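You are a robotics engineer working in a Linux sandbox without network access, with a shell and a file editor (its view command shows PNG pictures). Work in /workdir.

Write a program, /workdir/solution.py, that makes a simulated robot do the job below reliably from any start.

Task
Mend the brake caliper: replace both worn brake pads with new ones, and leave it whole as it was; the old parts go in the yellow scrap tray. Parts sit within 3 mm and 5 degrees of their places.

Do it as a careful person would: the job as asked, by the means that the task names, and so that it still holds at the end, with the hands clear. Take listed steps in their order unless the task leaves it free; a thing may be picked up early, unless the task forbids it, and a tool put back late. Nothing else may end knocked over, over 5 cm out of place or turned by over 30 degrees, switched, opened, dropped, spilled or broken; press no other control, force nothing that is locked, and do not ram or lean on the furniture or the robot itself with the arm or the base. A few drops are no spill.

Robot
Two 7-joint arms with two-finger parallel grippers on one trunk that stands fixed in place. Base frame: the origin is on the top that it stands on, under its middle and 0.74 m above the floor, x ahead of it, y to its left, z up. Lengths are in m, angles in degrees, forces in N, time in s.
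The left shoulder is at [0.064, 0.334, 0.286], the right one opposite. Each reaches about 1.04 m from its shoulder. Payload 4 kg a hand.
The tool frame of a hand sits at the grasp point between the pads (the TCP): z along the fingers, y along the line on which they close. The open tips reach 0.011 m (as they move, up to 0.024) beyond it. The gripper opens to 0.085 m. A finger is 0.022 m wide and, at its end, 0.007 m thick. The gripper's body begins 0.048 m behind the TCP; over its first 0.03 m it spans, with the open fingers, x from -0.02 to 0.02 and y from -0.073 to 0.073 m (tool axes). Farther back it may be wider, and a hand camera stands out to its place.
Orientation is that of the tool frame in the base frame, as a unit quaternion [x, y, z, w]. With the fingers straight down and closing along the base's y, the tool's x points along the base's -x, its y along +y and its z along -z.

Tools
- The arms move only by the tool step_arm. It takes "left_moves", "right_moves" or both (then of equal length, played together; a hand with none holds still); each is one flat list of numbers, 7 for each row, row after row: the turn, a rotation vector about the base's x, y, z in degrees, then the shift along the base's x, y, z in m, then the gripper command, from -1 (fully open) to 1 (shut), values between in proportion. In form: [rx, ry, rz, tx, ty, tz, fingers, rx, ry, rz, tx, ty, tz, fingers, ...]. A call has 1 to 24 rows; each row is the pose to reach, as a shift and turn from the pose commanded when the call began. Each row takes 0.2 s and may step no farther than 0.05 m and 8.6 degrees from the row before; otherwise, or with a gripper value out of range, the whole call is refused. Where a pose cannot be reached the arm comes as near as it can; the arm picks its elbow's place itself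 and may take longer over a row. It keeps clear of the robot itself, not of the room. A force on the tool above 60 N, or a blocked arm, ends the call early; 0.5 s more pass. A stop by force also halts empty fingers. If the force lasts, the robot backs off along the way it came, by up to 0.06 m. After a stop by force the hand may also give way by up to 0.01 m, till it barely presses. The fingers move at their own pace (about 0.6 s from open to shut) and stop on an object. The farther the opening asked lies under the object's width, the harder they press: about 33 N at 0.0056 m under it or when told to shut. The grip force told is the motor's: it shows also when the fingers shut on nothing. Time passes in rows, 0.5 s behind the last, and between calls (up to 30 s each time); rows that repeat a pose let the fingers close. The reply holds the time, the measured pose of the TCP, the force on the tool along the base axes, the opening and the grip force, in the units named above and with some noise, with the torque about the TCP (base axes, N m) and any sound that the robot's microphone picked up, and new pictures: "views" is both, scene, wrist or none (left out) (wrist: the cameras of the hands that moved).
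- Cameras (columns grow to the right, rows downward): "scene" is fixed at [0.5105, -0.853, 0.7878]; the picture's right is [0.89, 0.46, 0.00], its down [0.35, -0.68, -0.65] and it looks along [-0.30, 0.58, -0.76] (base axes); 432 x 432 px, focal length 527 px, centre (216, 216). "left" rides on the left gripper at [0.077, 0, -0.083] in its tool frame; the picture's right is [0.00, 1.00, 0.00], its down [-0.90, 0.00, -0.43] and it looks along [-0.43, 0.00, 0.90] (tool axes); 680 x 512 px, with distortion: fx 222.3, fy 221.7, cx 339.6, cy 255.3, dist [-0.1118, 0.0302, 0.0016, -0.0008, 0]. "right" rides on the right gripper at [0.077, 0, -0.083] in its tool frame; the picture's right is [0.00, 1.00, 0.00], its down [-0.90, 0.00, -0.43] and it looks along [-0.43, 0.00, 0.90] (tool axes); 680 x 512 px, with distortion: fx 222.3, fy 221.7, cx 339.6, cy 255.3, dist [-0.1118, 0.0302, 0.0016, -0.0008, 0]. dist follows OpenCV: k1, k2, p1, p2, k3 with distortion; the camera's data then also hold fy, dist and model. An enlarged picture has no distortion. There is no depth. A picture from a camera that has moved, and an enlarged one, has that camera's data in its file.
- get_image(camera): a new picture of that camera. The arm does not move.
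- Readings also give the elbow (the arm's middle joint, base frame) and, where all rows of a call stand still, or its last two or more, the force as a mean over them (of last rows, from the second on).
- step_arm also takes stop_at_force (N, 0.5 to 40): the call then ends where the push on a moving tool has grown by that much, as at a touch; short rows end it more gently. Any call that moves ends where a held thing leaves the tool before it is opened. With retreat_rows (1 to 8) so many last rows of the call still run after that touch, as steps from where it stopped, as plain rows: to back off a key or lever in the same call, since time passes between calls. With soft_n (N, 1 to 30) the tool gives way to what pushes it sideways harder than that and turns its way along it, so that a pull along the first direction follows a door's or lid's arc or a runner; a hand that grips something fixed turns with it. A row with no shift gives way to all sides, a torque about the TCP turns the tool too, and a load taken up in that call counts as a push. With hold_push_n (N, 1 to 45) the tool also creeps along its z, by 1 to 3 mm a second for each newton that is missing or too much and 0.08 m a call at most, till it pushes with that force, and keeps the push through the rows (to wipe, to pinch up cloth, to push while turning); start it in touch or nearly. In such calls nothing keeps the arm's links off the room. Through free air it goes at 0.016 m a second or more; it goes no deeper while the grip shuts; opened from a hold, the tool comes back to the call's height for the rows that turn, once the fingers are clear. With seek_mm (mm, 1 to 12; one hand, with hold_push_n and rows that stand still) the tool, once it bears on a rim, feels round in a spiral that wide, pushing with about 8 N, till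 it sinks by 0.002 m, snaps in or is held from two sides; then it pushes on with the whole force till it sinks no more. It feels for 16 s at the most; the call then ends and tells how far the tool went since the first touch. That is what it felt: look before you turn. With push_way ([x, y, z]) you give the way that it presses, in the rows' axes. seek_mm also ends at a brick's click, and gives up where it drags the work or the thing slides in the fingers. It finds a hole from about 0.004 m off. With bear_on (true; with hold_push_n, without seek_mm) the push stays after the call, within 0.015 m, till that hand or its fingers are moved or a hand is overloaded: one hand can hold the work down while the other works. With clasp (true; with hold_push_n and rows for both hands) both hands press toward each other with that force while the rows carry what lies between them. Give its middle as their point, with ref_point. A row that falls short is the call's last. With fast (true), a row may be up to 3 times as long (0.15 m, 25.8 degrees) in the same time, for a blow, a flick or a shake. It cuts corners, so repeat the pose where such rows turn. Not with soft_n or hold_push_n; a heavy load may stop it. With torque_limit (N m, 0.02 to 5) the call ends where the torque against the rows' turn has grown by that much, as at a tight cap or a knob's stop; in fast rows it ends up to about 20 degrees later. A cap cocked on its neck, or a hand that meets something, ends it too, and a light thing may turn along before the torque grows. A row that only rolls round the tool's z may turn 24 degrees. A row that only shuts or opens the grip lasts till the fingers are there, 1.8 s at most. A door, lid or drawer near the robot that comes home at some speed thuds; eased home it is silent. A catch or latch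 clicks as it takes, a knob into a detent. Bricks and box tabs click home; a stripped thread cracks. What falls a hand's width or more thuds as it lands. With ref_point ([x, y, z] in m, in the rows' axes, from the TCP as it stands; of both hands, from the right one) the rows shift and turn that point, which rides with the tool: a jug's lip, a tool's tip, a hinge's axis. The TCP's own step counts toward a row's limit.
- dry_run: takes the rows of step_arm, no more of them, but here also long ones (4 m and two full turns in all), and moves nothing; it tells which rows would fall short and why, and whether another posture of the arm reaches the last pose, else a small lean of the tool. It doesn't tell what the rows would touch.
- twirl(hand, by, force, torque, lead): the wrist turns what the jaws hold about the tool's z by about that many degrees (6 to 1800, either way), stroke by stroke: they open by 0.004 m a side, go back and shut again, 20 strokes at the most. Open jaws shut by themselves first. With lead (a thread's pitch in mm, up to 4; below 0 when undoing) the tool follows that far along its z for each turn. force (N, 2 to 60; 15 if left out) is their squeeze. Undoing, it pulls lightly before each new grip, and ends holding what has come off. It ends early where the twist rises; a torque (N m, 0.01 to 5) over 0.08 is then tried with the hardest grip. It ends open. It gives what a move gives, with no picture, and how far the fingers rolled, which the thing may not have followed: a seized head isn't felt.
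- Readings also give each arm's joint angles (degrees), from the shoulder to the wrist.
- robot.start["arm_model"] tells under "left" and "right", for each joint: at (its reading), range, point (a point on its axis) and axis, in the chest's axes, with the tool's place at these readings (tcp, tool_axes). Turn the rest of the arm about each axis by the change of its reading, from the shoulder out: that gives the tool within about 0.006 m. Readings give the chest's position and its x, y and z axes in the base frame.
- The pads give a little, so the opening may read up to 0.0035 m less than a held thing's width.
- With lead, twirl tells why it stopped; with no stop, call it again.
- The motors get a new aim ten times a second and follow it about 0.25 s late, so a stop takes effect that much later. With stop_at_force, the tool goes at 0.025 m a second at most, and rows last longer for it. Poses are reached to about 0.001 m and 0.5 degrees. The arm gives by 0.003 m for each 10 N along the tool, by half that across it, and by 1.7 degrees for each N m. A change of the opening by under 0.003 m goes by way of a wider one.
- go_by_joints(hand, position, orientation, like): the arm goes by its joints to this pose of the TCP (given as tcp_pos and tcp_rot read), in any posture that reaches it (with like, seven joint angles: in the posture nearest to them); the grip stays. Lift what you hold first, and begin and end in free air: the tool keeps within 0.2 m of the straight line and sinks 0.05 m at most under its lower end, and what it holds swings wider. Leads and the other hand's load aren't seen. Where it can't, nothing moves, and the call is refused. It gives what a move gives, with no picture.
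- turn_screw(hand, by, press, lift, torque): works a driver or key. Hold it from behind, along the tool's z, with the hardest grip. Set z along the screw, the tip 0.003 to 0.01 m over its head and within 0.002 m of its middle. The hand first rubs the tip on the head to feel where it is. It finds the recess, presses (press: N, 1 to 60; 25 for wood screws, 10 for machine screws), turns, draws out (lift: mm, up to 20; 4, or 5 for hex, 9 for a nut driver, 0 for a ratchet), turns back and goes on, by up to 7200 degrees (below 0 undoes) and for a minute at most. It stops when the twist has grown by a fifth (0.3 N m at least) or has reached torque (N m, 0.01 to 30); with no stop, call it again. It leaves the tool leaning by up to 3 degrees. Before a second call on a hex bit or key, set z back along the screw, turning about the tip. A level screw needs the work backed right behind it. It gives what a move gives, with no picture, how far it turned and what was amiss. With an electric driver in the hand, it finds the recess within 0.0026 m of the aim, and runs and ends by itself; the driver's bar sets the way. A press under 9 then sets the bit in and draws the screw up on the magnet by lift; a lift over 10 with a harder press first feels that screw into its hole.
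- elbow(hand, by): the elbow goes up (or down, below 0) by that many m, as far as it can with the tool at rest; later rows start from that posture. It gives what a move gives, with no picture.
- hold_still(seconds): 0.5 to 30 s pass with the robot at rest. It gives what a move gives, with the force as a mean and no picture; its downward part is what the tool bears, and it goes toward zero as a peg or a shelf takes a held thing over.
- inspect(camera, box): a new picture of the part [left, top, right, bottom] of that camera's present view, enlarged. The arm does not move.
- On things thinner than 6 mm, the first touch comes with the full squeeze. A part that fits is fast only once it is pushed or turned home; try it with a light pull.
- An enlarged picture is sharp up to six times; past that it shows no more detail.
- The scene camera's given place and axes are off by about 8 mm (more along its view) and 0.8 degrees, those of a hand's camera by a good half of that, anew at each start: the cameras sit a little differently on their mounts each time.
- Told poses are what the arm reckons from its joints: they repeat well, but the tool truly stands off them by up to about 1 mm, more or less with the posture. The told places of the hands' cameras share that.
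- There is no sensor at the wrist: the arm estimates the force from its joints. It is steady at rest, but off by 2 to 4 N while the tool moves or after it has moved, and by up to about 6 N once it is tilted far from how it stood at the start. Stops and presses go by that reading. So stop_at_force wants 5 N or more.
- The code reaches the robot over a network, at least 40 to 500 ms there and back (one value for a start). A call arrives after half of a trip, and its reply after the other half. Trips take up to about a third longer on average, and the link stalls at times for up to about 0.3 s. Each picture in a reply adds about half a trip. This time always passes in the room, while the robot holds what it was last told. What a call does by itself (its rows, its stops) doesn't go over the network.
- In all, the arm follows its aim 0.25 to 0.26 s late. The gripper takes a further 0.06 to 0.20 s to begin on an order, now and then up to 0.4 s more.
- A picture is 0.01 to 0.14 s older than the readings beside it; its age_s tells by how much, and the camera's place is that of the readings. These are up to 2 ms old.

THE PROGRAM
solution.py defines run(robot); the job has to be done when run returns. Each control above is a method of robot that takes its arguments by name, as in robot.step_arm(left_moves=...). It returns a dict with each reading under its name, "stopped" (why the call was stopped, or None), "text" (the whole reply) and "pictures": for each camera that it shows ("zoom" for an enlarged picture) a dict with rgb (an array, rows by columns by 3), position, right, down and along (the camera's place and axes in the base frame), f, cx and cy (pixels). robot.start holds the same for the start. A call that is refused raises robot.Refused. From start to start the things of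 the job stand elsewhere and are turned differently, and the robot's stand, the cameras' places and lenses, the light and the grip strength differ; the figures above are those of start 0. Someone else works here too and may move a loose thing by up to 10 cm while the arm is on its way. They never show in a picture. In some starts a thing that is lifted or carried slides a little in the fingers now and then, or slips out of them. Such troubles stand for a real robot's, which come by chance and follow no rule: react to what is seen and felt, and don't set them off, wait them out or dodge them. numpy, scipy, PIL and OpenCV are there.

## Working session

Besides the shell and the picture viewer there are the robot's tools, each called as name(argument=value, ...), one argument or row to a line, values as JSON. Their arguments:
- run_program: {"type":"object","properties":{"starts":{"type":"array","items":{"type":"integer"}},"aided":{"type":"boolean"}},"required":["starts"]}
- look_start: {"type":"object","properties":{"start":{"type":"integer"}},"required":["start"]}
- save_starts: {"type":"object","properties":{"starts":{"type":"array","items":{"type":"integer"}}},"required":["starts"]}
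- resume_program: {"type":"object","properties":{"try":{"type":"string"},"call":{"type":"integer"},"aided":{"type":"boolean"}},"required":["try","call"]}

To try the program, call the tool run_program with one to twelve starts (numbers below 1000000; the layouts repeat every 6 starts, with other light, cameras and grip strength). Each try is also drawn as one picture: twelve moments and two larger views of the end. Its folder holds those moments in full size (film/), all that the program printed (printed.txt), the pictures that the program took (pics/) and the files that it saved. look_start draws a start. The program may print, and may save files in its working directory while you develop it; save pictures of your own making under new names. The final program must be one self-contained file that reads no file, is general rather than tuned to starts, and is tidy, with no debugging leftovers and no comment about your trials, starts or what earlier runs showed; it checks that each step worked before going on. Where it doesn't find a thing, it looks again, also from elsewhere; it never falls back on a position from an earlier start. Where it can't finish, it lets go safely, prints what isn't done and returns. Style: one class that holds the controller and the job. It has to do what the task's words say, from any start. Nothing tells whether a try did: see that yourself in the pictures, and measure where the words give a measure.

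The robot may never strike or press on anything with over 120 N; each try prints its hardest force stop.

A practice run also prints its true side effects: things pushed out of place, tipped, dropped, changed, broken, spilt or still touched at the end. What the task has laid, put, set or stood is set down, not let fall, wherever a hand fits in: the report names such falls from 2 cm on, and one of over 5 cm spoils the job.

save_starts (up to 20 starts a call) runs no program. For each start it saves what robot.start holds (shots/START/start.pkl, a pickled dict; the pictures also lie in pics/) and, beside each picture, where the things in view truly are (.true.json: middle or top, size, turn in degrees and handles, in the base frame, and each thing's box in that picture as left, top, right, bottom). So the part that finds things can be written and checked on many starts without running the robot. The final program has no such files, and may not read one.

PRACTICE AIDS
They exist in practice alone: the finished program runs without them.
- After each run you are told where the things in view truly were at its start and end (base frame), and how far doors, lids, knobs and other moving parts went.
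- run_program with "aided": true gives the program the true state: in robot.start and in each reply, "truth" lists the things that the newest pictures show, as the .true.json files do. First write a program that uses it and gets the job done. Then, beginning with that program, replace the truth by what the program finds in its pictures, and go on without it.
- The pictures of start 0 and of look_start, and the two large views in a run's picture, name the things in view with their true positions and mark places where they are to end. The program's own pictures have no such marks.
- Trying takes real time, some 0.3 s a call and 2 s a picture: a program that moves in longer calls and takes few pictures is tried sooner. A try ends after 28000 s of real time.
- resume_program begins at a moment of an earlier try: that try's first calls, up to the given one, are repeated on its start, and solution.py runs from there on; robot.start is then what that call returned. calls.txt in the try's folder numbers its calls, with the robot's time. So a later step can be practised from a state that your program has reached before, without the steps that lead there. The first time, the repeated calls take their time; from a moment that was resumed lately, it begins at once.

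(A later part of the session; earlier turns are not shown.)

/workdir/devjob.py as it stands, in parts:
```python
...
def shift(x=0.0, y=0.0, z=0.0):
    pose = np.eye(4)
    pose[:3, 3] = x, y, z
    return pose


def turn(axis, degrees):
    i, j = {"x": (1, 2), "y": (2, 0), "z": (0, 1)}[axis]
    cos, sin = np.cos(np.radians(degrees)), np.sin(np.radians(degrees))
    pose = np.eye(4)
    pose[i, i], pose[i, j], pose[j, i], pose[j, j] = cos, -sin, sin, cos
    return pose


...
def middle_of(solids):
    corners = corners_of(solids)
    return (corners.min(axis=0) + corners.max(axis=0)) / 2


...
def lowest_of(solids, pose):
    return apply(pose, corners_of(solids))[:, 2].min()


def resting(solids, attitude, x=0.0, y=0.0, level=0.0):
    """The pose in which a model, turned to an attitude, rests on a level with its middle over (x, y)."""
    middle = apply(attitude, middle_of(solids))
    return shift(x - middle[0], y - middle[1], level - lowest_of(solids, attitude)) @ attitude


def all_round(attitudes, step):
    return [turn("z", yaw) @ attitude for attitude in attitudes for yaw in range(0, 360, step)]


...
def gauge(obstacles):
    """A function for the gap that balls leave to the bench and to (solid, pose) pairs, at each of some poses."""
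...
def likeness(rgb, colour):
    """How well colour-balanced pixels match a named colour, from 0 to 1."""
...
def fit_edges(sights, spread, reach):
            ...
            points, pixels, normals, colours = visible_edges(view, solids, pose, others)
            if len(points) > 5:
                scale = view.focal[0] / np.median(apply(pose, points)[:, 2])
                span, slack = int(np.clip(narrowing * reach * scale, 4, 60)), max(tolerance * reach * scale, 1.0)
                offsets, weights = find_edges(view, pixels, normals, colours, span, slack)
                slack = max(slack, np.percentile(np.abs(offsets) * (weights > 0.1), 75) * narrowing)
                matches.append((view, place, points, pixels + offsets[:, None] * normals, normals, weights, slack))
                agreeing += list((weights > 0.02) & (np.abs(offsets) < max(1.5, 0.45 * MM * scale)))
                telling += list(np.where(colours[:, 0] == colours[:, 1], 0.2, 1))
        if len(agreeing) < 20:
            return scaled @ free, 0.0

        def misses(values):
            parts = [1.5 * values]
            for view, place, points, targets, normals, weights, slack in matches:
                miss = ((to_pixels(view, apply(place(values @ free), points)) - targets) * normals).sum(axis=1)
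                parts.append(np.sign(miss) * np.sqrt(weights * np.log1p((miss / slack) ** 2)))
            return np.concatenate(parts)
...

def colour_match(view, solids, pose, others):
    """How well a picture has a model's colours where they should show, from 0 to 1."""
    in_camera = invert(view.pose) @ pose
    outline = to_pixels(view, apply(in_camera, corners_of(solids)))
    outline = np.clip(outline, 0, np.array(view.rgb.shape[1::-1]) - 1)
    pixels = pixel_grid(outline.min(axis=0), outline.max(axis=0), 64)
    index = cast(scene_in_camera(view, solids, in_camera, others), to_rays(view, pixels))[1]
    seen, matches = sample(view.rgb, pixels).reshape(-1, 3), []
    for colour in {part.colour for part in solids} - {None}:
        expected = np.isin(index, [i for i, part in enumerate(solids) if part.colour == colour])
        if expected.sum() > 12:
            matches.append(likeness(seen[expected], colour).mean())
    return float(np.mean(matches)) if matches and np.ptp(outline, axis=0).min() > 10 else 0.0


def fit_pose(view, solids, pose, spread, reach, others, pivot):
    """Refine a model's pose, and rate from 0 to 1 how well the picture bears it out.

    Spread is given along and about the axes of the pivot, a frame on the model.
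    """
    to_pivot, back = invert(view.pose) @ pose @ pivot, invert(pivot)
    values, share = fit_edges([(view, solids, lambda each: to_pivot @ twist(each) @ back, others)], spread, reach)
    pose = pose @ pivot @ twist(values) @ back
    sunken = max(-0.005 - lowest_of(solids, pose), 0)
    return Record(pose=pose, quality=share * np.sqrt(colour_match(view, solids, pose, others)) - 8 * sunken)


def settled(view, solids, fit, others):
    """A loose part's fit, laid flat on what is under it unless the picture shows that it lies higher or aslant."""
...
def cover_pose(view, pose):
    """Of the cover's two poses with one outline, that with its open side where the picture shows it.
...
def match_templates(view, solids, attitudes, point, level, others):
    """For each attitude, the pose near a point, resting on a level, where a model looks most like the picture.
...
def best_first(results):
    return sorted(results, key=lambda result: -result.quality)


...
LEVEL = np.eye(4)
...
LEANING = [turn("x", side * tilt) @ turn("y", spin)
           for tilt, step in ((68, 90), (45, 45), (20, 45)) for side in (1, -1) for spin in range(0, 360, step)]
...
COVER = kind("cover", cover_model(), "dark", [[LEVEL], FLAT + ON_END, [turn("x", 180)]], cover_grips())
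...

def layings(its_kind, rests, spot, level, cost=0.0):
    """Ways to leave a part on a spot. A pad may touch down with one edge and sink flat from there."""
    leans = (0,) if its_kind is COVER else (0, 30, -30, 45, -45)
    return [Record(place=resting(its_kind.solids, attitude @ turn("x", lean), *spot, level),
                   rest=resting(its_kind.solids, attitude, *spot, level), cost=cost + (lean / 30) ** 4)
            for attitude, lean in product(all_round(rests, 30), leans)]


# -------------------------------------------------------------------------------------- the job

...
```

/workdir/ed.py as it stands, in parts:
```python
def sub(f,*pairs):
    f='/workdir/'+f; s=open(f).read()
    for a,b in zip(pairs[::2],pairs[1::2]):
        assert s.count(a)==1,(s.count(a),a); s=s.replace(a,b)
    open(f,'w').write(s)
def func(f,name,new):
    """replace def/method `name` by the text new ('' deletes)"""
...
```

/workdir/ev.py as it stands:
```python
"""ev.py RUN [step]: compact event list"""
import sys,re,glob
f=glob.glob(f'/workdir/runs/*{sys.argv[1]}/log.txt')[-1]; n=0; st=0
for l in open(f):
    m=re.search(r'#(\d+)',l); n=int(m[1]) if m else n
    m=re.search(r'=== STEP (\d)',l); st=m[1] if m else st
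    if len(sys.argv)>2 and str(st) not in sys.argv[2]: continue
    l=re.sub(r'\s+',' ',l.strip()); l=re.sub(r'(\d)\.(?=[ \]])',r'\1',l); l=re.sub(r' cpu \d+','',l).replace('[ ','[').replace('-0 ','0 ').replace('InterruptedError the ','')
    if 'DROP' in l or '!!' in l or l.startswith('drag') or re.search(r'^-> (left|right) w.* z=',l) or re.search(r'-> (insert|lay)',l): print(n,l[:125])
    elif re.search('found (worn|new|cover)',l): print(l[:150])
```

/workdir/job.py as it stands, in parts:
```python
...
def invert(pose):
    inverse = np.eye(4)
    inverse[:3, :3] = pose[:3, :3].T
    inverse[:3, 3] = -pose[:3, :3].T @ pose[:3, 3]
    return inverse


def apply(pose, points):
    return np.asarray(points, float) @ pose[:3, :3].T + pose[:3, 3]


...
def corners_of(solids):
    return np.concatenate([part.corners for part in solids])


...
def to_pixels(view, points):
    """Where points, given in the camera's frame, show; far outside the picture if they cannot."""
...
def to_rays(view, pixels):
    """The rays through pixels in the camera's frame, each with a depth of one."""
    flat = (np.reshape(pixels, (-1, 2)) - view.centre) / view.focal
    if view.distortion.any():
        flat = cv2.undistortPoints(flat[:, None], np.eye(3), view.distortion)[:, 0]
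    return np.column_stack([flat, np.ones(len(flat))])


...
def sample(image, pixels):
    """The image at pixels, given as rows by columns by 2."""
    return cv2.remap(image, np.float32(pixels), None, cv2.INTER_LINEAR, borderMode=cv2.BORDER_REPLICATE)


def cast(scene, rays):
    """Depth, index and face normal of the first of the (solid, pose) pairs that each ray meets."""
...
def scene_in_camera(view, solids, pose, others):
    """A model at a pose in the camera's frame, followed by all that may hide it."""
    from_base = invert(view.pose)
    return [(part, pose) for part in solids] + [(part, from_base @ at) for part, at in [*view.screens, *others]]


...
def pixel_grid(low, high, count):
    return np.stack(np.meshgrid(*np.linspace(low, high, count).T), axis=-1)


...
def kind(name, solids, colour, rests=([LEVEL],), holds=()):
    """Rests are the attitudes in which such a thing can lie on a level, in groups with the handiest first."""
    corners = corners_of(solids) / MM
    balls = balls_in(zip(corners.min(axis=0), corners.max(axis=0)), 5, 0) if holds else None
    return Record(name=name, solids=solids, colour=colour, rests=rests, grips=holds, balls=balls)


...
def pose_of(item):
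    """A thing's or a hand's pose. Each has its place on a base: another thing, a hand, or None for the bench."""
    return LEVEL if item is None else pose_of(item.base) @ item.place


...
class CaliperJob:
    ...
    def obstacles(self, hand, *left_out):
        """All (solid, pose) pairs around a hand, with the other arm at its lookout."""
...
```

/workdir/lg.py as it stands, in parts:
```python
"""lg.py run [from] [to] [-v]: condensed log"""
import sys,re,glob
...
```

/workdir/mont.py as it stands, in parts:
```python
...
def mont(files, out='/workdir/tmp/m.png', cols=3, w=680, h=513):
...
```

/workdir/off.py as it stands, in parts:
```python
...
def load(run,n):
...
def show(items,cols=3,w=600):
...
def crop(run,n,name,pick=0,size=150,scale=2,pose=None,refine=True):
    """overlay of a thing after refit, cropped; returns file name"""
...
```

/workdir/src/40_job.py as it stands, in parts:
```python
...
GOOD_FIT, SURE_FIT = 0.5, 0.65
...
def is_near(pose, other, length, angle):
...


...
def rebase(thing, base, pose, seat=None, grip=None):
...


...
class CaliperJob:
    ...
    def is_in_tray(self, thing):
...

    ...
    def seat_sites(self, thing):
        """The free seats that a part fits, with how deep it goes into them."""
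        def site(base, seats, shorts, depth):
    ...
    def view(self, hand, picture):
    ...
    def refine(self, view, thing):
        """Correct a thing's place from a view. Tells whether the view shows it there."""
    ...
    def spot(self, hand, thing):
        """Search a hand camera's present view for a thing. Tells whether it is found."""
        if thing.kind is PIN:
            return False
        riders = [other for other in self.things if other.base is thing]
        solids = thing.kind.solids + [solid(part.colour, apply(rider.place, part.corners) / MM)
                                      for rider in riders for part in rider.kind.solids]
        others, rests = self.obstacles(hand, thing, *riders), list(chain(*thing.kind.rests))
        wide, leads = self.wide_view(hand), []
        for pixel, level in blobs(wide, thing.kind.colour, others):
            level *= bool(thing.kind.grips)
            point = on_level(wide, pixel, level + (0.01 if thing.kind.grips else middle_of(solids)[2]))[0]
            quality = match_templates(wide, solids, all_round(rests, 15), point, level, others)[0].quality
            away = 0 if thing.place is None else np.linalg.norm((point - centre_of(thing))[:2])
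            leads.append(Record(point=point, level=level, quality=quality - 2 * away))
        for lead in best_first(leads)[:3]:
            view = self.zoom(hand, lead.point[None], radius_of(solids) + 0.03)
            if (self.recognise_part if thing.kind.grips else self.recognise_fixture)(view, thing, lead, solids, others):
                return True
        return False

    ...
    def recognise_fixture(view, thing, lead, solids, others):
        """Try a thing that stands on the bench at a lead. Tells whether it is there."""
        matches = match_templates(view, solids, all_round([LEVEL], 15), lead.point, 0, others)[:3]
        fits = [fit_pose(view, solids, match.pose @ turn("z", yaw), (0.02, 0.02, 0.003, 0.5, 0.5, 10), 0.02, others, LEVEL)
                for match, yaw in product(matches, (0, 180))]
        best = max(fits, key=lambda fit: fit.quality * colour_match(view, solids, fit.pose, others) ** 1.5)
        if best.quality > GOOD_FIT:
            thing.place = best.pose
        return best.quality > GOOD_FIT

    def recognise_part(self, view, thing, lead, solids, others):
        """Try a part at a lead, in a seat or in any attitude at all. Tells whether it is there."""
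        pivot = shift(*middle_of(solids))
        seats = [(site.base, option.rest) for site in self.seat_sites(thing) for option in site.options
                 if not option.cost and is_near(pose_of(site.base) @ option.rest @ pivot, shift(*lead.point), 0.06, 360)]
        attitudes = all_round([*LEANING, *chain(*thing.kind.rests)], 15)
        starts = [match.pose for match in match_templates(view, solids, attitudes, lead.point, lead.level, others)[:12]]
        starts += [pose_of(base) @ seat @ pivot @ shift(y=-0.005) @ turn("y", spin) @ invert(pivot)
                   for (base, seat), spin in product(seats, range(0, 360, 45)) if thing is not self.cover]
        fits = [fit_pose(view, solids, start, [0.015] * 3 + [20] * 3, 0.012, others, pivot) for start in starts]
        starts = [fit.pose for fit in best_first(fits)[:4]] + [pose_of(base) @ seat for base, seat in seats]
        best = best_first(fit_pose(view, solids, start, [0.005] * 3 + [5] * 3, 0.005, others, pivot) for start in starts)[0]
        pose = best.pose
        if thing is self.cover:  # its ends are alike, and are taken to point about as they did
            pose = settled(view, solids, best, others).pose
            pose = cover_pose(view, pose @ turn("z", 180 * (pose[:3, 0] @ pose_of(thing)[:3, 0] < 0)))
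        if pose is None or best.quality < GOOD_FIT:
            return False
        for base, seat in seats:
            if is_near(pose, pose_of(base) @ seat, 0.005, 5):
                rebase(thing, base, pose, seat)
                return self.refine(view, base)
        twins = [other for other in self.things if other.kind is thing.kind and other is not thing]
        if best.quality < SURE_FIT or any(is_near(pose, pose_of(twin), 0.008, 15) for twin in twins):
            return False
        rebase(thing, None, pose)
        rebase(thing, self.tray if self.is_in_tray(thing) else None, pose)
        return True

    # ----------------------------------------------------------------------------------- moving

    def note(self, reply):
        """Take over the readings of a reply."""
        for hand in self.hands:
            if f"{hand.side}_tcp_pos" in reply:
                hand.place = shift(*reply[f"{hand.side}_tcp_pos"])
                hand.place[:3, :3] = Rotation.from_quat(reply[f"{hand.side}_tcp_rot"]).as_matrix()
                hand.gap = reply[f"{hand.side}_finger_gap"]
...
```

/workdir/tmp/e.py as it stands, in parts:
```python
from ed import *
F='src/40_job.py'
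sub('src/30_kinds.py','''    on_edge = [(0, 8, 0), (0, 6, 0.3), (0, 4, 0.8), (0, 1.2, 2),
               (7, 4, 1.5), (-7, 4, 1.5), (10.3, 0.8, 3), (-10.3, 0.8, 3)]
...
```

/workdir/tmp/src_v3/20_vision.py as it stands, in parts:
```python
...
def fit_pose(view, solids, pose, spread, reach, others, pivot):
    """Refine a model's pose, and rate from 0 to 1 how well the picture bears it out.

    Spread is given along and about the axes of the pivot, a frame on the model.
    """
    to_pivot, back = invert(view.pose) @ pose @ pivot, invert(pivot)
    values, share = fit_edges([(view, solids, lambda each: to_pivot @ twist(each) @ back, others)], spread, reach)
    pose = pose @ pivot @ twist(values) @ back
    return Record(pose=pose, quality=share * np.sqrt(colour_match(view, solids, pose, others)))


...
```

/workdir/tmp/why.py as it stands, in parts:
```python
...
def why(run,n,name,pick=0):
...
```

```bash
cd /workdir && python3 lg.py 034_start62 115 135 -v 2>/dev/null | grep "refine worn\|best\|found" | cut -c1-150; python3 - <<'E' 2>&1 | tail -22
exec(open('/workdir/tmp/why.py').read())
j,t=why('034_start113',265,'worn pad',1)
show([('034_start62',n) for n in (108,112,114)],w=560)
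E
```

```text
#118 refine worn pad ok q=0.94 cm=0.90 q0=0.94 d=[0.3 -0.8 -1.4 -0.5 0 -0] place=[-0.3 -8.5 58.6 -0 -0.7 180]
#121 refine worn pad ok q=0.91 cm=0.91 q0=0.91 d=[0 0.7 1.5 0.1 -0.3 0.1] place=[-0.3 -9.2 60.1 -0.5 0.5 -180]
#123 refine worn pad ok q=0.94 cm=0.91 q0=0.94 d=[-0 0 0.7 -0.2 0.1 0] place=[-0.3 -9.2 60.8 -0.4 0.8 -179.9]
#127 refine worn pad ok q=0.98 cm=0.98 q0=0.98 d=[-0.1 -0.4 -1.5 0.1 0.2 -0] place=[-19.3 -0.5 71.4 116.5 117 20.7]
#134 refine worn pad FAIL q=0.34 cm=0.13 q0=0.34 d=[0.1 -0.1 -0.3 -0.1 -0 0] place=[-19.3 -0.5 71.4 116.5 117 20.7]
[193.3 225.6  93.4 -51.2  79.1  51.2]
left reach 31 room 4
   0.004 3.8 2.3 [-43.   0.  29.] [ 20.  46. -87.] [-35. -79. -50.] [-69.6  15.  141.5  27.6  49.2  21.7]
   0.004 3.8 2.3 [-43.   0.  29.] [ 20.  46. -87.] [35. 79. 50.] [ -69.6   15.   141.5   27.6   49.2 -158.3]
   0.004 3.8 2.4 [-43.   0.  49.] [-20. -46. -87.] [-35. -79.  50.] [ 20.6  14.8 141.9 -28.   49.  158.2]
   0.004 3.8 2.4 [-43.   0.  49.] [-20. -46. -87.] [ 35.  79. -50.] [ 20.6  14.8 141.9 -28.   49.  -21.8]
right reach 30 room 2
   0.004 3.8 9.7 [-43.   0.  29.] [ 20.  46. -87.] [35. 79. 50.] [ 79.5  33.9 103.3 -27.2  15.   38.3]
   0.004 3.8 9.7 [-43.   0.  29.] [ 20.  46. -87.] [-35. -79. -50.] [  79.5   33.9  103.3  -27.2   15.  -141.7]
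```

View /workdir/tmp/m.png

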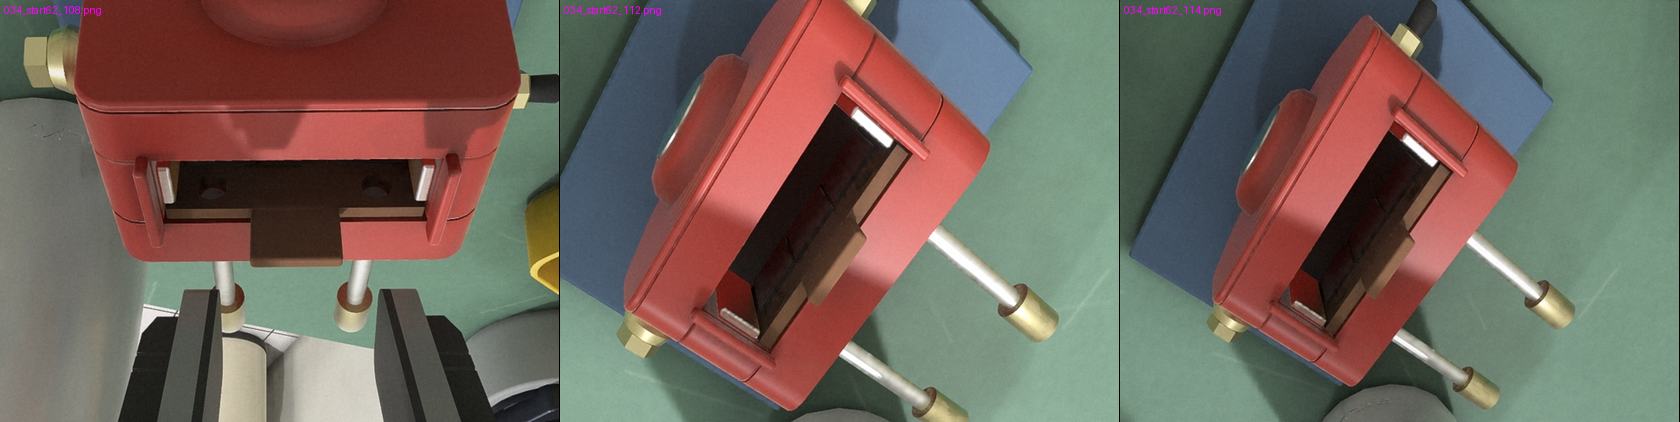

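```bash
cd /workdir && cat > tmp/t.py <<'E'
from off import *
import re,devjob
L=[]
for f in sorted(glob.glob('/workdir/runs/0[23]*/log.txt')):
    run=f.split('/')[-2]
    if run<'029': continue
    for m in re.finditer(r'#(\d+) refine (\w+ ?\w*) (ok|FAIL) q=(\S+) cm=(\S+)',open(f).read()):
        if 0.3<float(m[4])<0.66 and m[2]!='pin': L.append((m[2],run,int(m[1]),float(m[4]),float(m[5])))
from collections import Counter
print(Counter(l[0] for l in L))
for name in sorted(set(l[0] for l in L)):
    print(name,[(l[1][1:3]+'_'+l[1][9:],*l[2:]) for l in L if l[0]==name and int(l[1][9:])<100][:30])
def hsv(run,n,name):
    j,h,v,d=load(run,n); j.active=h
    for t in j.things:
        if t.kind.name==name and (t.grip or t.base is j.caliper):
            S=t.kind.solids; c=invert(v.pose)@pose_of(t); o=to_pixels(v,apply(c,corners_of(S))); px=pixel_grid(o.min(0),o.max(0),64)
            i=cast(scene_in_camera(v,S,c,j.obstacles(h,t)),to_rays(v,px))[1]; s=sample(v.rgb,px).reshape(-1,3)[(i==0)|(i==1)]
            H=cv2.cvtColor(s[None],cv2.COLOR_RGB2HSV)[0]; H[:,0]=(H[:,0]+60)%360-60; print(run,n,(np.percentile(H,[10,50,90],axis=0)*[1,100,100]).T.round().tolist())
for n in (108,112,134): hsv('034_start62',n,'worn pad')
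E
python3 - < tmp/t.py 2>&1 | tail -30
```

```text
Counter({'worn pad': 53, 'new pad': 32, 'cover': 17, 'caliper': 9, 'scrap tray': 1})
caliper [('29_50', 169, 0.55, 0.97), ('29_55', 185, 0.62, 0.75), ('34_56', 139, 0.56, 0.55), ('34_56', 193, 0.63, 0.97)]
cover []
new pad [('29_44', 148, 0.65, 0.45), ('34_54', 142, 0.4, 0.46), ('34_54', 165, 0.56, 0.51), ('34_54', 223, 0.58, 0.49), ('34_54', 228, 0.64, 0.48), ('34_54', 231, 0.65, 0.48), ('34_57', 147, 0.51, 0.5)]
scrap tray []
worn pad [('29_38', 102, 0.57, 0.67), ('29_44', 102, 0.51, 0.61), ('29_44', 104, 0.54, 0.55), ('29_45', 93, 0.56, 0.32), ('29_45', 113, 0.39, 0.16), ('29_47', 126, 0.55, 0.62), ('29_47', 145, 0.45, 0.52), ('29_50', 108, 0.59, 0.64), ('29_51', 91, 0.38, 0.15), ('29_51', 111, 0.4, 0.29), ('29_52', 85, 0.63, 0.4), ('29_53', 158, 0.58, 0.54), ('29_53', 160, 0.53, 0.52), ('29_55', 131, 0.62, 0.69), ('31_53', 130, 0.55, 0.52), ('31_53', 132, 0.51, 0.51), ('34_56', 106, 0.53, 0.62), ('34_56', 108, 0.54, 0.5), ('34_57', 97, 0.34, 0.12), ('34_57', 118, 0.38, 0.18), ('34_61', 136, 0.54, 0.73), ('34_61', 138, 0.61, 0.74), ('34_62', 108, 0.45, 0.43), ('34_62', 112, 0.45, 0.51), ('34_62', 134, 0.34, 0.13)]
034_start62 108 [[13.0, 18.0, 23.0], [40.0, 50.0, 59.0], [10.0, 15.0, 36.0]]
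034_start62 112 [[14.0, 20.0, 23.0], [36.0, 42.0, 49.0], [15.0, 27.0, 57.0]]
034_start62 134 [[25.0, 30.0, 33.0], [40.0, 80.0, 85.0], [15.0, 21.0, 23.0]]
```

```bash
cd /workdir && python3 - <<'E' 2>&1 | tail -22
from off import *
mont([crop('034_start62',108,'worn pad',1),crop('034_start56',106,'worn pad',1),crop('031_start53',132,'worn pad',1),crop('034_start57',147,'new pad',0),crop('034_start54',228,'new pad',1),crop('034_start57',97,'worn pad',0)],cols=3,w=500,h=500)
E
```

```text
034_start62 108 [ -0.   -9.2  60.    0.    0.  180. ]
034_start56 106 [  0.1  -8.4  59.8   0.1  -1.2 179.8]
031_start53 132 [ -0.   -8.8  59.6  -0.1  -0.6 179.9]
034_start57 147 [  0.1  -8.6  59.4   0.4  -1.1 179.6]
034_start54 228 [ 59.6  -0.6   2.8 -57.3 -56.8  75.6]
034_start57 97 [ -9.9   0.2  74.  122.1 122.2   9.9]
```

View /workdir/tmp/m.png

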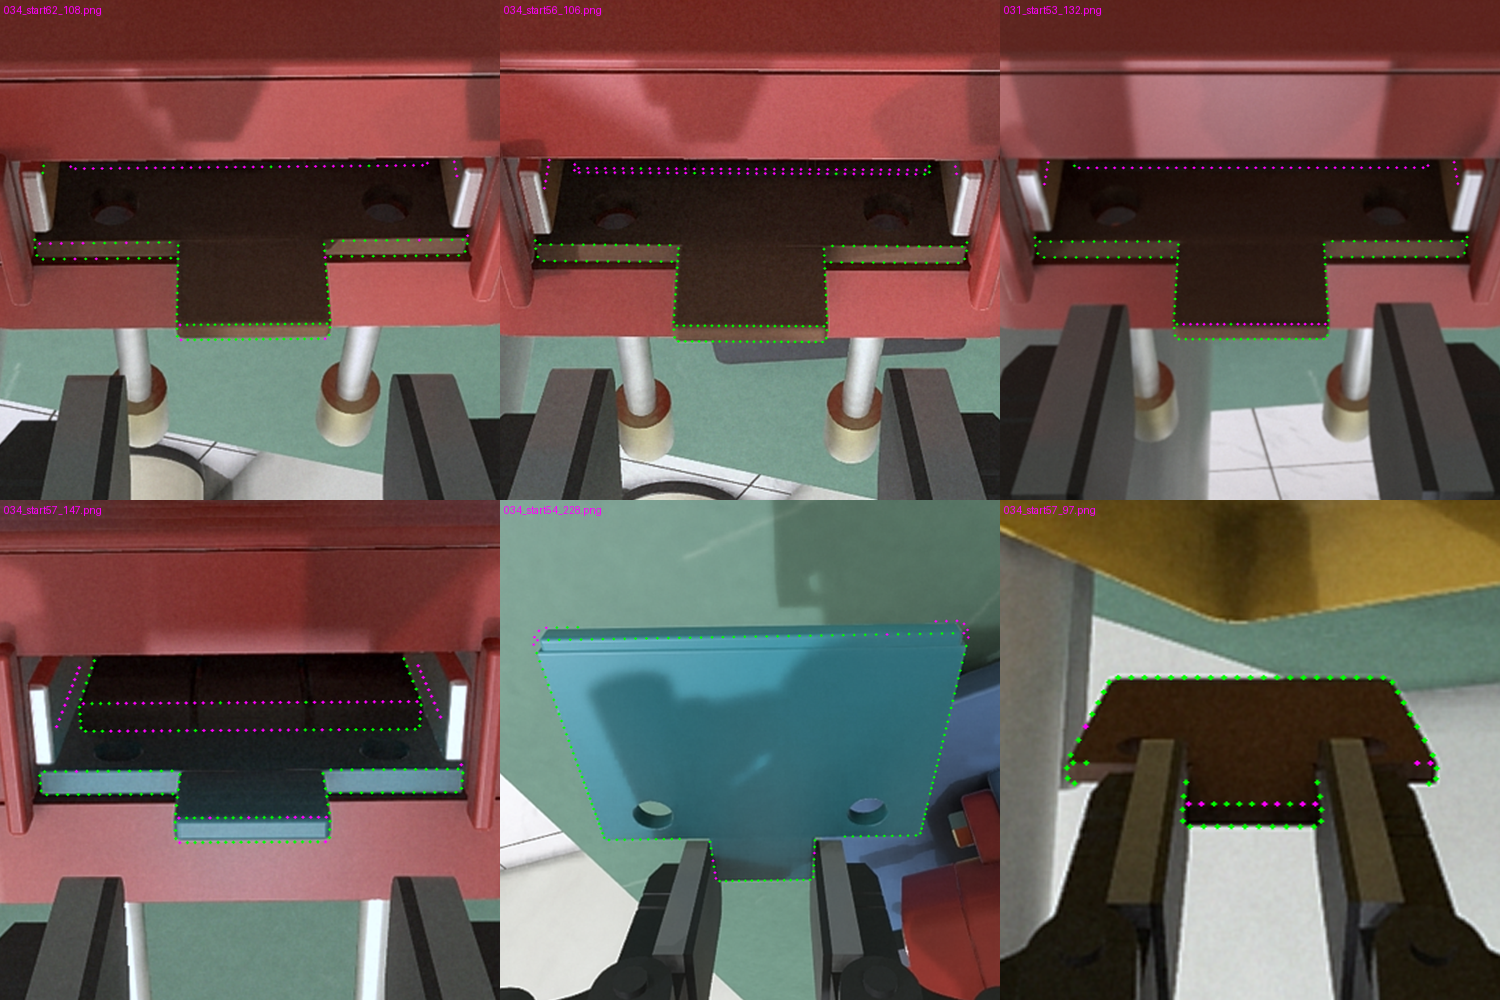

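```bash
cd /workdir && cp devjob.py tmp/devjob_old.py && python3 - <<'E'
from ed import *
sub('src/20_vision.py',
'''                telling += list(np.where(colours[:, 0] == colours[:, 1], 0.2, 1))
''','''                shaded = (colours != "").all(axis=1) & (sample(view.rgb, pixels[None])[0].max(axis=1) < 0.16)
                telling += list(np.where(shaded | (colours[:, 0] == colours[:, 1]), 0.2, 1))
''',
'''def colour_match(view, solids, pose, others):
    """How well a picture has a model's colours where they should show, from 0 to 1."""
''','''def colour_match(view, solids, pose, others, ample=0.1):
    """How well a picture has a model's colours where they should show, from 0 to 1.

    All colours count alike that fill an ample share of the box round the model.
    """
''',
'''    seen, matches = sample(view.rgb, pixels).reshape(-1, 3), []
''','''    seen, matches, weights = sample(view.rgb, pixels).reshape(-1, 3), [], []
''',
'''            matches.append(likeness(seen[expected], colour).mean())
    return float(np.mean(matches)) if''','''            matches.append(likeness(seen[expected], colour).mean())
            weights.append(min(expected.mean(), ample))
    return np.average(matches, weights=weights) if''',
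'''    sunken = max(-0.005 - lowest_of(solids, pose), 0)
    return Record(pose=pose, quality=share * np.sqrt(colour_match(view, solids, pose, others)) - 8 * sunken)
''','''    return Record(pose=pose, quality=share * np.sqrt(colour_match(view, solids, pose, others)))
''')
sub('src/40_job.py',
'''colour_match(view, solids, fit.pose, others) ** 1.5''','''colour_match(view, solids, fit.pose, others, 0.003) ** 1.5''')
func('src/40_job.py','recognise_part','''
    def recognise_part(self, view, thing, lead, solids, others):
        """Try a part at a lead, in a seat or in any attitude at all. Tells whether it is there."""
        pivot, clearance = shift(*middle_of(solids)), gauge(others)
        corners = np.pad(corners_of(solids), ((0, 0), (0, 1)))

        def fit(start, spread, reach):
            found = fit_pose(view, solids, start, np.repeat(spread, 3), reach, others, pivot)
            found.quality += 25 * min(clearance(corners, [found.pose])[0] + 0.004, 0)  # it cannot be inside a thing
            return found

        seats = [(site.base, option.rest) for site in self.seat_sites(thing) for option in site.options
                 if not option.cost and is_near(pose_of(site.base) @ option.rest @ pivot, shift(*lead.point), 0.06, 360)]
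        seated = [pose_of(base) @ seat for base, seat in seats]
        attitudes = all_round([*LEANING, *chain(*thing.kind.rests)], 15)
        starts = [match.pose for match in match_templates(view, solids, attitudes, lead.point, lead.level, others)[:12]]
        starts += [pose @ pivot @ shift(y=-0.005) @ turn("y", spin) @ invert(pivot)
                   for pose, spin in product(seated, range(0, 360, 45)) if thing is not self.cover]
        starts = [rough.pose for rough in best_first(fit(start, (0.015, 20), 0.012) for start in starts)[:4]]
        best = best_first(fit(start, (0.005, 5), 0.005) for start in starts + seated)[0]
        pose = best.pose
        if thing is self.cover:  # its ends are alike, and are taken to point about as they did
            pose = settled(view, solids, best, others).pose
            pose = cover_pose(view, pose @ turn("z", 180 * (pose[:3, 0] @ pose_of(thing)[:3, 0] < 0)))
        if pose is None or best.quality < GOOD_FIT:
            return False
        for base, seat in seats:
            if is_near(pose, pose_of(base) @ seat, 0.005, 5):
                rebase(thing, base, pose, seat)
                return self.refine(view, base)
        twins = [other for other in self.things if other.kind is thing.kind and other is not thing]
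        if best.quality < SURE_FIT or any(is_near(pose, pose_of(twin), 0.008, 15) for twin in twins):
            return False
        rebase(thing, None, pose)
        rebase(thing, self.tray if self.is_in_tray(thing) else None, pose)
        return True
''')
func('src/30_kinds.py','layings','''
def layings(its_kind, rests, spot, level, cost=0.0):
    """Ways to leave a part on a spot. A pad may touch down with one edge and sink flat from there."""
    leans = [(LEVEL, 0)] + [(turn(axis, s * angle), extra) for s in (1, -1) if its_kind is not COVER
                            for axis, angle, extra in (("x", 30, 1), ("x", 45, 5), ("y", 45, 6))]
    return [Record(place=resting(its_kind.solids, attitude @ lean, *spot, level),
                   rest=resting(its_kind.solids, attitude, *spot, level), cost=cost + extra)
            for attitude, (lean, extra) in product(all_round(rests, 30), leans)]
''')
E
python3 build.py && cat > tmp/reg.py <<'E'
import os; os.environ['OMP_NUM_THREADS']=os.environ['OPENBLAS_NUM_THREADS']='1'
from off import *
import re,devjob,pickle,multiprocessing as mp
cv2.setNumThreads(1)
L=[]
for f in sorted(glob.glob('/workdir/runs/0[23]*/log.txt')):
    run=f.split('/')[-2]
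    if run<'029': continue
    for m in re.finditer(r'#(\d+) refine (\w+ ?\w*) (ok|FAIL) q=(\S+) cm=(\S+).*place=\[(.*)\]',open(f).read()):
        if 0.12<float(m[4])<(0.75 if m[2]!='pin' else 0.7): L.append((m[2],run,int(m[1]),float(m[4]),np.array(m[6].split(),float)))
fp=devjob.fit_pose; F=[]
def f(*a): r=fp(*a); F.append(r); return r
devjob.fit_pose=f
def one(l):
    name,run,n,q,pl=l
    try: j,h,v,d=load(run,n)
    except Exception: return None
    j.active=h; j.bystanders=getattr(j,'bystanders',[])
    T=[t for t in j.things if t.kind.name==name and t.place is not None]
    if not T: return None
    t=min(T,key=lambda t:np.linalg.norm(t.place[:3,3]*1e3-pl[:3]))
    if t.seat is not None: j.refine(v,t.base)
    F.clear(); j.refine(v,t); b=best_first(F)[0]
    c=apply(b.pose,middle_of(t.kind.solids)); key=name.split()[0] if name!='pad board' else 'board'
    err=min([np.linalg.norm(c-x['centre'])*1e3 for x in d['truth'] or [] if 'centre' in x and key in x['name']]+[99])
    return name,run,n,q,b.quality,err,bool(t.grip)
with mp.Pool(2) as p: R=[r for r in p.map(one,L,4) if r]
pickle.dump(R,open('/workdir/tmp/reg.pkl','wb'))
for name in sorted({r[0] for r in R}):
    P=[r for r in R if r[0]==name and r[5]<6]; N=[r for r in R if r[0]==name and r[5]>=6]
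    print(name,'pos',len(P),'old<.5/.55',sum(r[3]<.5 for r in P),sum(r[3]<.55 for r in P),'new',sum(r[4]<.5 for r in P),sum(r[4]<.55 for r in P),'| neg',len(N),'old>.5',sum(r[3]>.5 for r in N),'new>.5',sum(r[4]>.5 for r in N))
    s=lambda r:f"{r[1][1:3]}_{r[1][9:]}#{r[2]}{'h'*r[6]} {r[3]:.2f}>{r[4]:.2f} e{r[5]:.0f}"
    print('   low pos:',[s(r) for r in P if r[4]<.5 and (name!='pin' or r[3]>.5)][:14]); print('   high neg:',[s(r) for r in N if r[4]>.5][:14])
E
time timeout 570 python3 - < tmp/reg.py 2>&1 | tail -30
```

```text
caliper pos 106 old<.5/.55 0 1 new 0 1 | neg 0 old>.5 0 new>.5 0
   low pos: []
   high neg: []
cover pos 24 old<.5/.55 0 0 new 0 0 | neg 19 old>.5 8 new>.5 8
   low pos: []
   high neg: ['31_113#749 0.62>0.62 e99', '31_113#767 0.64>0.64 e99', '34_119#69 0.66>0.66 e12', '34_119#81 0.53>0.53 e13', '34_119#84 0.66>0.66 e12', '34_119#96 0.53>0.53 e14', '34_119#102 0.53>0.53 e21', '34_119#155 0.69>0.69 e20']
new pad pos 52 old<.5/.55 5 8 new 5 6 | neg 5 old>.5 0 new>.5 0
   low pos: ['34_119#611h 0.46>0.46 e3', '34_119#614h 0.46>0.46 e1', '34_119#616h 0.47>0.47 e2', '34_119#619h 0.47>0.47 e2', '34_119#622h 0.46>0.46 e2']
   high neg: []
pad board pos 4 old<.5/.55 0 0 new 0 0 | neg 0 old>.5 0 new>.5 0
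   low pos: []
   high neg: []
pin pos 168 old<.5/.55 10 29 new 15 28 | neg 0 old>.5 0 new>.5 0
   low pos: ['29_53#228 0.54>0.50 e1', '31_113#485 0.51>0.50 e2']
   high neg: []
scrap tray pos 2 old<.5/.55 0 0 new 0 0 | neg 2 old>.5 2 new>.5 2
   low pos: []
   high neg: ['29_53#23 0.73>0.73 e99', '31_53#26 0.74>0.74 e99']
worn pad pos 73 old<.5/.55 13 21 new 9 11 | neg 19 old>.5 6 new>.5 5
   low pos: ['29_45#113h 0.39>0.39 e2', '29_47#145 0.45>0.50 e1', '29_51#91h 0.38>0.38 e3', '31_113#228 0.43>0.50 e1', '31_114#200 0.41>0.47 e1', '31_114#209 0.37>0.41 e1', '34_117#159h 0.38>0.38 e3', '34_57#97h 0.34>0.34 e1', '34_62#134h 0.34>0.34 e1']
   high neg: ['31_113#145 0.71>0.69 e22', '31_113#166 0.71>0.71 e99', '31_113#193 0.69>0.67 e12', '34_117#228h 0.56>0.56 e8', '34_118#136 0.66>0.55 e49']
real	2m40.249s
user	5m15.244s
sys	0m1.567s
```

```bash
cd /workdir && python3 ev.py 034_start119 | cut -c1-140 | grep -v "slipping" | head -90; python3 - <<'E' 2>&1 | tail -22
from off import *
mont([crop('029_start47',145,'worn pad',1),crop('031_start114',209,'worn pad',1),crop('034_start119',69,'cover',0),crop('034_start119',81,'cover',0),crop('034_start119',155,'cover',0),crop('034_start119',611,'new pad',0)],cols=3,w=460,h=460)
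E
```

```text
27 -> left w=36 cost=0.4 z=[7 50 -87] to bench [60 160 0] up [0 0 100] z [-25 43 -87]
39 ** DROP cover from [59.8 160.1 94.9]
#50 found cover q=0.98 [21 144 10] up [-7 4 -100] TRUE (22 145 10 y-55 t0)
51 -> left w=36 cost=0.4 z=[-15 21 -97] to bench [40 140 0] up [0 0 100] z [-13 22 -97]
55 !! cover is not seen where it should be
#61 found cover q=0.78 [51 93 18] up [6 -78 63] TRUE (50 97 10 y-55 t0)
62 -> right w=79 cost=1.0 z=[-30 -12 -95] to bench [30 120 18] up [0 100 0] z [-34 0 -94]
66 !! cover is not seen where it should be
69 -> right w=79 cost=2.2 z=[-32 -7 -94] to bench [30 120 18] up [0 100 0] z [-42 0 -91]
74 !! cover is not seen where it should be
77 -> right w=79 cost=2.2 z=[-25 -11 -96] to bench [30 120 18] up [0 100 0] z [-34 0 -94]
81 !! cover is not seen where it should be
84 -> right w=79 cost=2.2 z=[-32 -9 -94] to bench [30 120 18] up [0 100 0] z [-42 0 -91]
89 !! cover is not seen where it should be
92 -> right w=79 cost=2.2 z=[-25 -12 -96] to bench [30 120 18] up [0 100 0] z [-34 0 -94]
98 !! cover is not seen where it should be
102 -> right w=79 cost=2.2 z=[-21 -9 -97] to bench [30 120 18] up [0 100 0] z [-50 0 -87]
107 !! cover is not seen where it should be
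112 -> left w=79 cost=1.4 z=[19 18 -96] to bench [40 120 0] up [0 0 100] z [-64 0 -77]
112 drag cover
118 !! InterruptedError no hand can get at the cover
#127 found cover q=0.73 [54 91 27] up [-1 81 -59] TRUE (50 97 10 y-55 t0)
128 -> right w=79 cost=2.2 z=[-35 -26 -90] to bench [30 120 18] up [0 100 0] z [-17 0 -98]
149 !! cover keeps sliding in the fingers
#154 found cover q=0.71 [63 90 27] up [6 88 47] TRUE (56 97 10 y-55 t0)
155 -> right w=79 cost=2.2 z=[-22 -8 -97] to bench [100 140 0] up [0 0 100] z [77 0 -64]
155 drag cover
161 !! InterruptedError no hand can get at the cover
#170 found cover q=0.87 [43 115 2] up [-3 -6 -100] TRUE (44 116 10 y-55 t0)
230 -> left w=22 cost=0.8 z=[-42 6 -91] to scrap tray [-13 63 6] up [0 87 50] z [-49 -30 -82]
240 ** DROP worn pad from [203.8 26.7 104.4]
#254 found worn pad q=0.92 [180 16 7] up [-4 100 2] scrap tray TRUE (179 18 7 y135 t90) (195 251 90 y82 t0)
255 -> left w=22 cost=2.2 z=[6 6 -100] to scrap tray [-26 55 7] up [0 100 0] z [4 7 -100]
274 -> left w=22 cost=0.3 z=[-42 6 -91] to scrap tray [-13 -18 6] up [0 -87 50] z [-49 -30 -82]
285 ** DROP worn pad from [246.8 61.9 116.5]
#299 found worn pad q=0.94 [208 26 5] up [-6 -99 -14] scrap tray TRUE (157 -14 7 y151 t90) (208 27 7 y73 t90)
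300 -> left w=60 cost=4.0 z=[0 0 -100] to scrap tray [-26 -55 6] up [0 -100 0] z [0 0 -100]
320 -> left w=22 cost=0.3 z=[-26 -2 -97] to caliper [0 9 60] up [0 0 100] z [-25 4 -97]
335 -> left w=22 cost=0.3 z=[-17 -1 -98] to caliper [0 9 60] up [0 0 100] z [-17 2 -99]
344 ** DROP new pad from [175.8 498.9 126.2]
#355 found new pad q=0.97 [133 498 26] up [-2 89 45] TRUE (132 498 25 y-110 t63) (201 542 39 y-86 t1)
356 -> left w=22 cost=1.5 z=[75 -27 -60] to caliper [0 9 60] up [0 0 100] z [-17 2 -99]
#379 found new pad q=0.94 [341 451 28] up [63 77 -7] TRUE (343 453 5 y122 t90) (201 542 39 y-86 t1)
380 -> left w=22 cost=1.5 z=[16 -62 -76] to bench [395 586 7] up [0 100 0] z [-9 -15 -98]
383 !! new pad is not seen where it should be
#388 found new pad q=0.87 [344 454 3] up [-2 -100 -7] TRUE (343 453 5 y122 t90) (201 542 39 y-86 t1)
389 -> left w=22 cost=2.2 z=[0 0 -100] to bench [410 560 2] up [0 -100 0] z [0 0 -100]
389 drag new pad
393 !! InterruptedError no hand can get at the new pad
396 -> left w=22 cost=2.2 z=[0 0 -100] to bench [410 560 2] up [0 -100 0] z [0 0 -100]
415 -> left w=22 cost=6.0 z=[50 0 -87] to pad board [0 -55 9] up [0 0 100] z [-86 -5 -50]
434 !! pad board is not seen where it should be
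450 !! pad board is not seen where it should be
462 -> left w=22 cost=6.0 z=[41 -71 -57] to caliper [0 -9 60] up [0 0 100] z [-56 8 -82]
471 !! fingers do not get hold of the new pad
474 -> left w=22 cost=6.0 z=[43 -69 -57] to caliper [0 -9 60] up [0 0 100] z [-56 8 -82]
483 !! fingers do not get hold of the new pad
486 -> left w=22 cost=6.0 z=[44 -69 -57] to caliper [0 -9 60] up [0 0 100] z [-56 8 -82]
495 !! fingers do not get hold of the new pad
498 -> left w=65 cost=7.0 z=[40 -65 -64] to pad board [0 -55 9] up [0 0 100] z [-64 -4 -77]
524 -> left w=22 cost=0.8 z=[-49 -2 -87] to caliper [0 -9 60] up [0 0 100] z [-49 7 -87]
543 -> left w=22 cost=0.3 z=[-25 -1 -97] to caliper [0 9 60] up [0 0 100] z [-25 4 -97]
553 ** DROP new pad from [261.3 413.7 149.4]
#567 found new pad q=0.96 [218 360 9] up [12 99 6] TRUE (197 251 90 y82 t0) (216 360 9 y-69 t86)
568 -> left w=22 cost=1.5 z=[-41 -27 -87] to bench [295 354 7] up [0 100 0] z [-21 37 -91]
568 drag new pad
572 !! InterruptedError no hand can get at the new pad
581 -> left w=22 cost=1.5 z=[-40 -15 -91] to bench [295 354 7] up [0 100 0] z [-21 37 -91]
601 -> left w=22 cost=2.2 z=[28 -50 -82] to pad board [0 40 9] up [0 0 100] z [-82 -5 -58]
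627 -> left w=22 cost=0.3 z=[-25 -1 -97] to caliper [0 9 60] up [0 0 100] z [-25 4 -97]
701 -> left w=36 cost=2.5 z=[-15 21 -97] to caliper [0 0 106] up [0 0 100] z [4 25 -97]
712 ** DROP cover from [102.9 133.6 112 ]
#723 found cover q=0.83 [77 203 10] up [1 -8 -100] TRUE (77 205 10 y41 t180)
724 -> right w=36 cost=0.0 z=[13 11 -98] to bench [60 140 20] up [0 0 -100] z [-17 0 -98]
744 -> left w=36 cost=0.4 z=[-50 0 -87] to bench [60 140 20] up [0 0 -100] z [-43 25 -87]
764 -> right w=36 cost=0.4 z=[-49 29 -82] to bench [10 120 40] up [-100 0 0] z [-82 0 -57]
786 -> left w=36 cost=1.0 z=[42 0 -91] to caliper [0 0 106] up [0 0 100] z [-13 -90 -42]
788 !! arm does not get to the cover
788 -> right w=36 cost=0.4 z=[77 0 -64] to bench [40 140 0] up [0 0 100] z [-64 0 -77]
815 -> left w=36 cost=0.4 z=[50 0 -87] to caliper [0 0 106] up [0 0 100] z [7 49 -87]
818 !! arm does not get to the cover
818 -> left w=36 cost=0.4 z=[50 0 -87] to caliper [0 0 106] up [0 0 100] z [7 49 -87]
819 !! arm does not get to the cover
819 -> left w=36 cost=0.4 z=[50 0 -87] to caliper [0 0 106] up [0 0 100] z [7 49 -87]
820 !! arm does not get to the cover
820 -> left w=36 cost=1.9 z=[50 0 -87] to caliper [0 0 106] up [0 0 100] z [7 49 -87]
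Traceback (most recent call last):
  File "<stdin>", line 2, in <module>
  File "/workdir/off.py", line 23, in crop
    if t.base and hasattr(t.base,'kind'): j.refine(v,t.base)
                                          ~~~~~~~~^^^^^^^^^^
  File "/workdir/devjob.py", line 1444, in refine
    solids, others = thing.kind.solids, self.obstacles(self.active, thing)
                                        ~~~~~~~~~~~~~~^^^^^^^^^^^^^^^^^^^^
  File "/workdir/devjob.py", line 1365, in obstacles
    return [(part, LEVEL) for part in robot] + self.bystanders + [
                                               ^^^^^^^^^^^^^^^
AttributeError: 'CaliperJob' object has no attribute 'bystanders'
```

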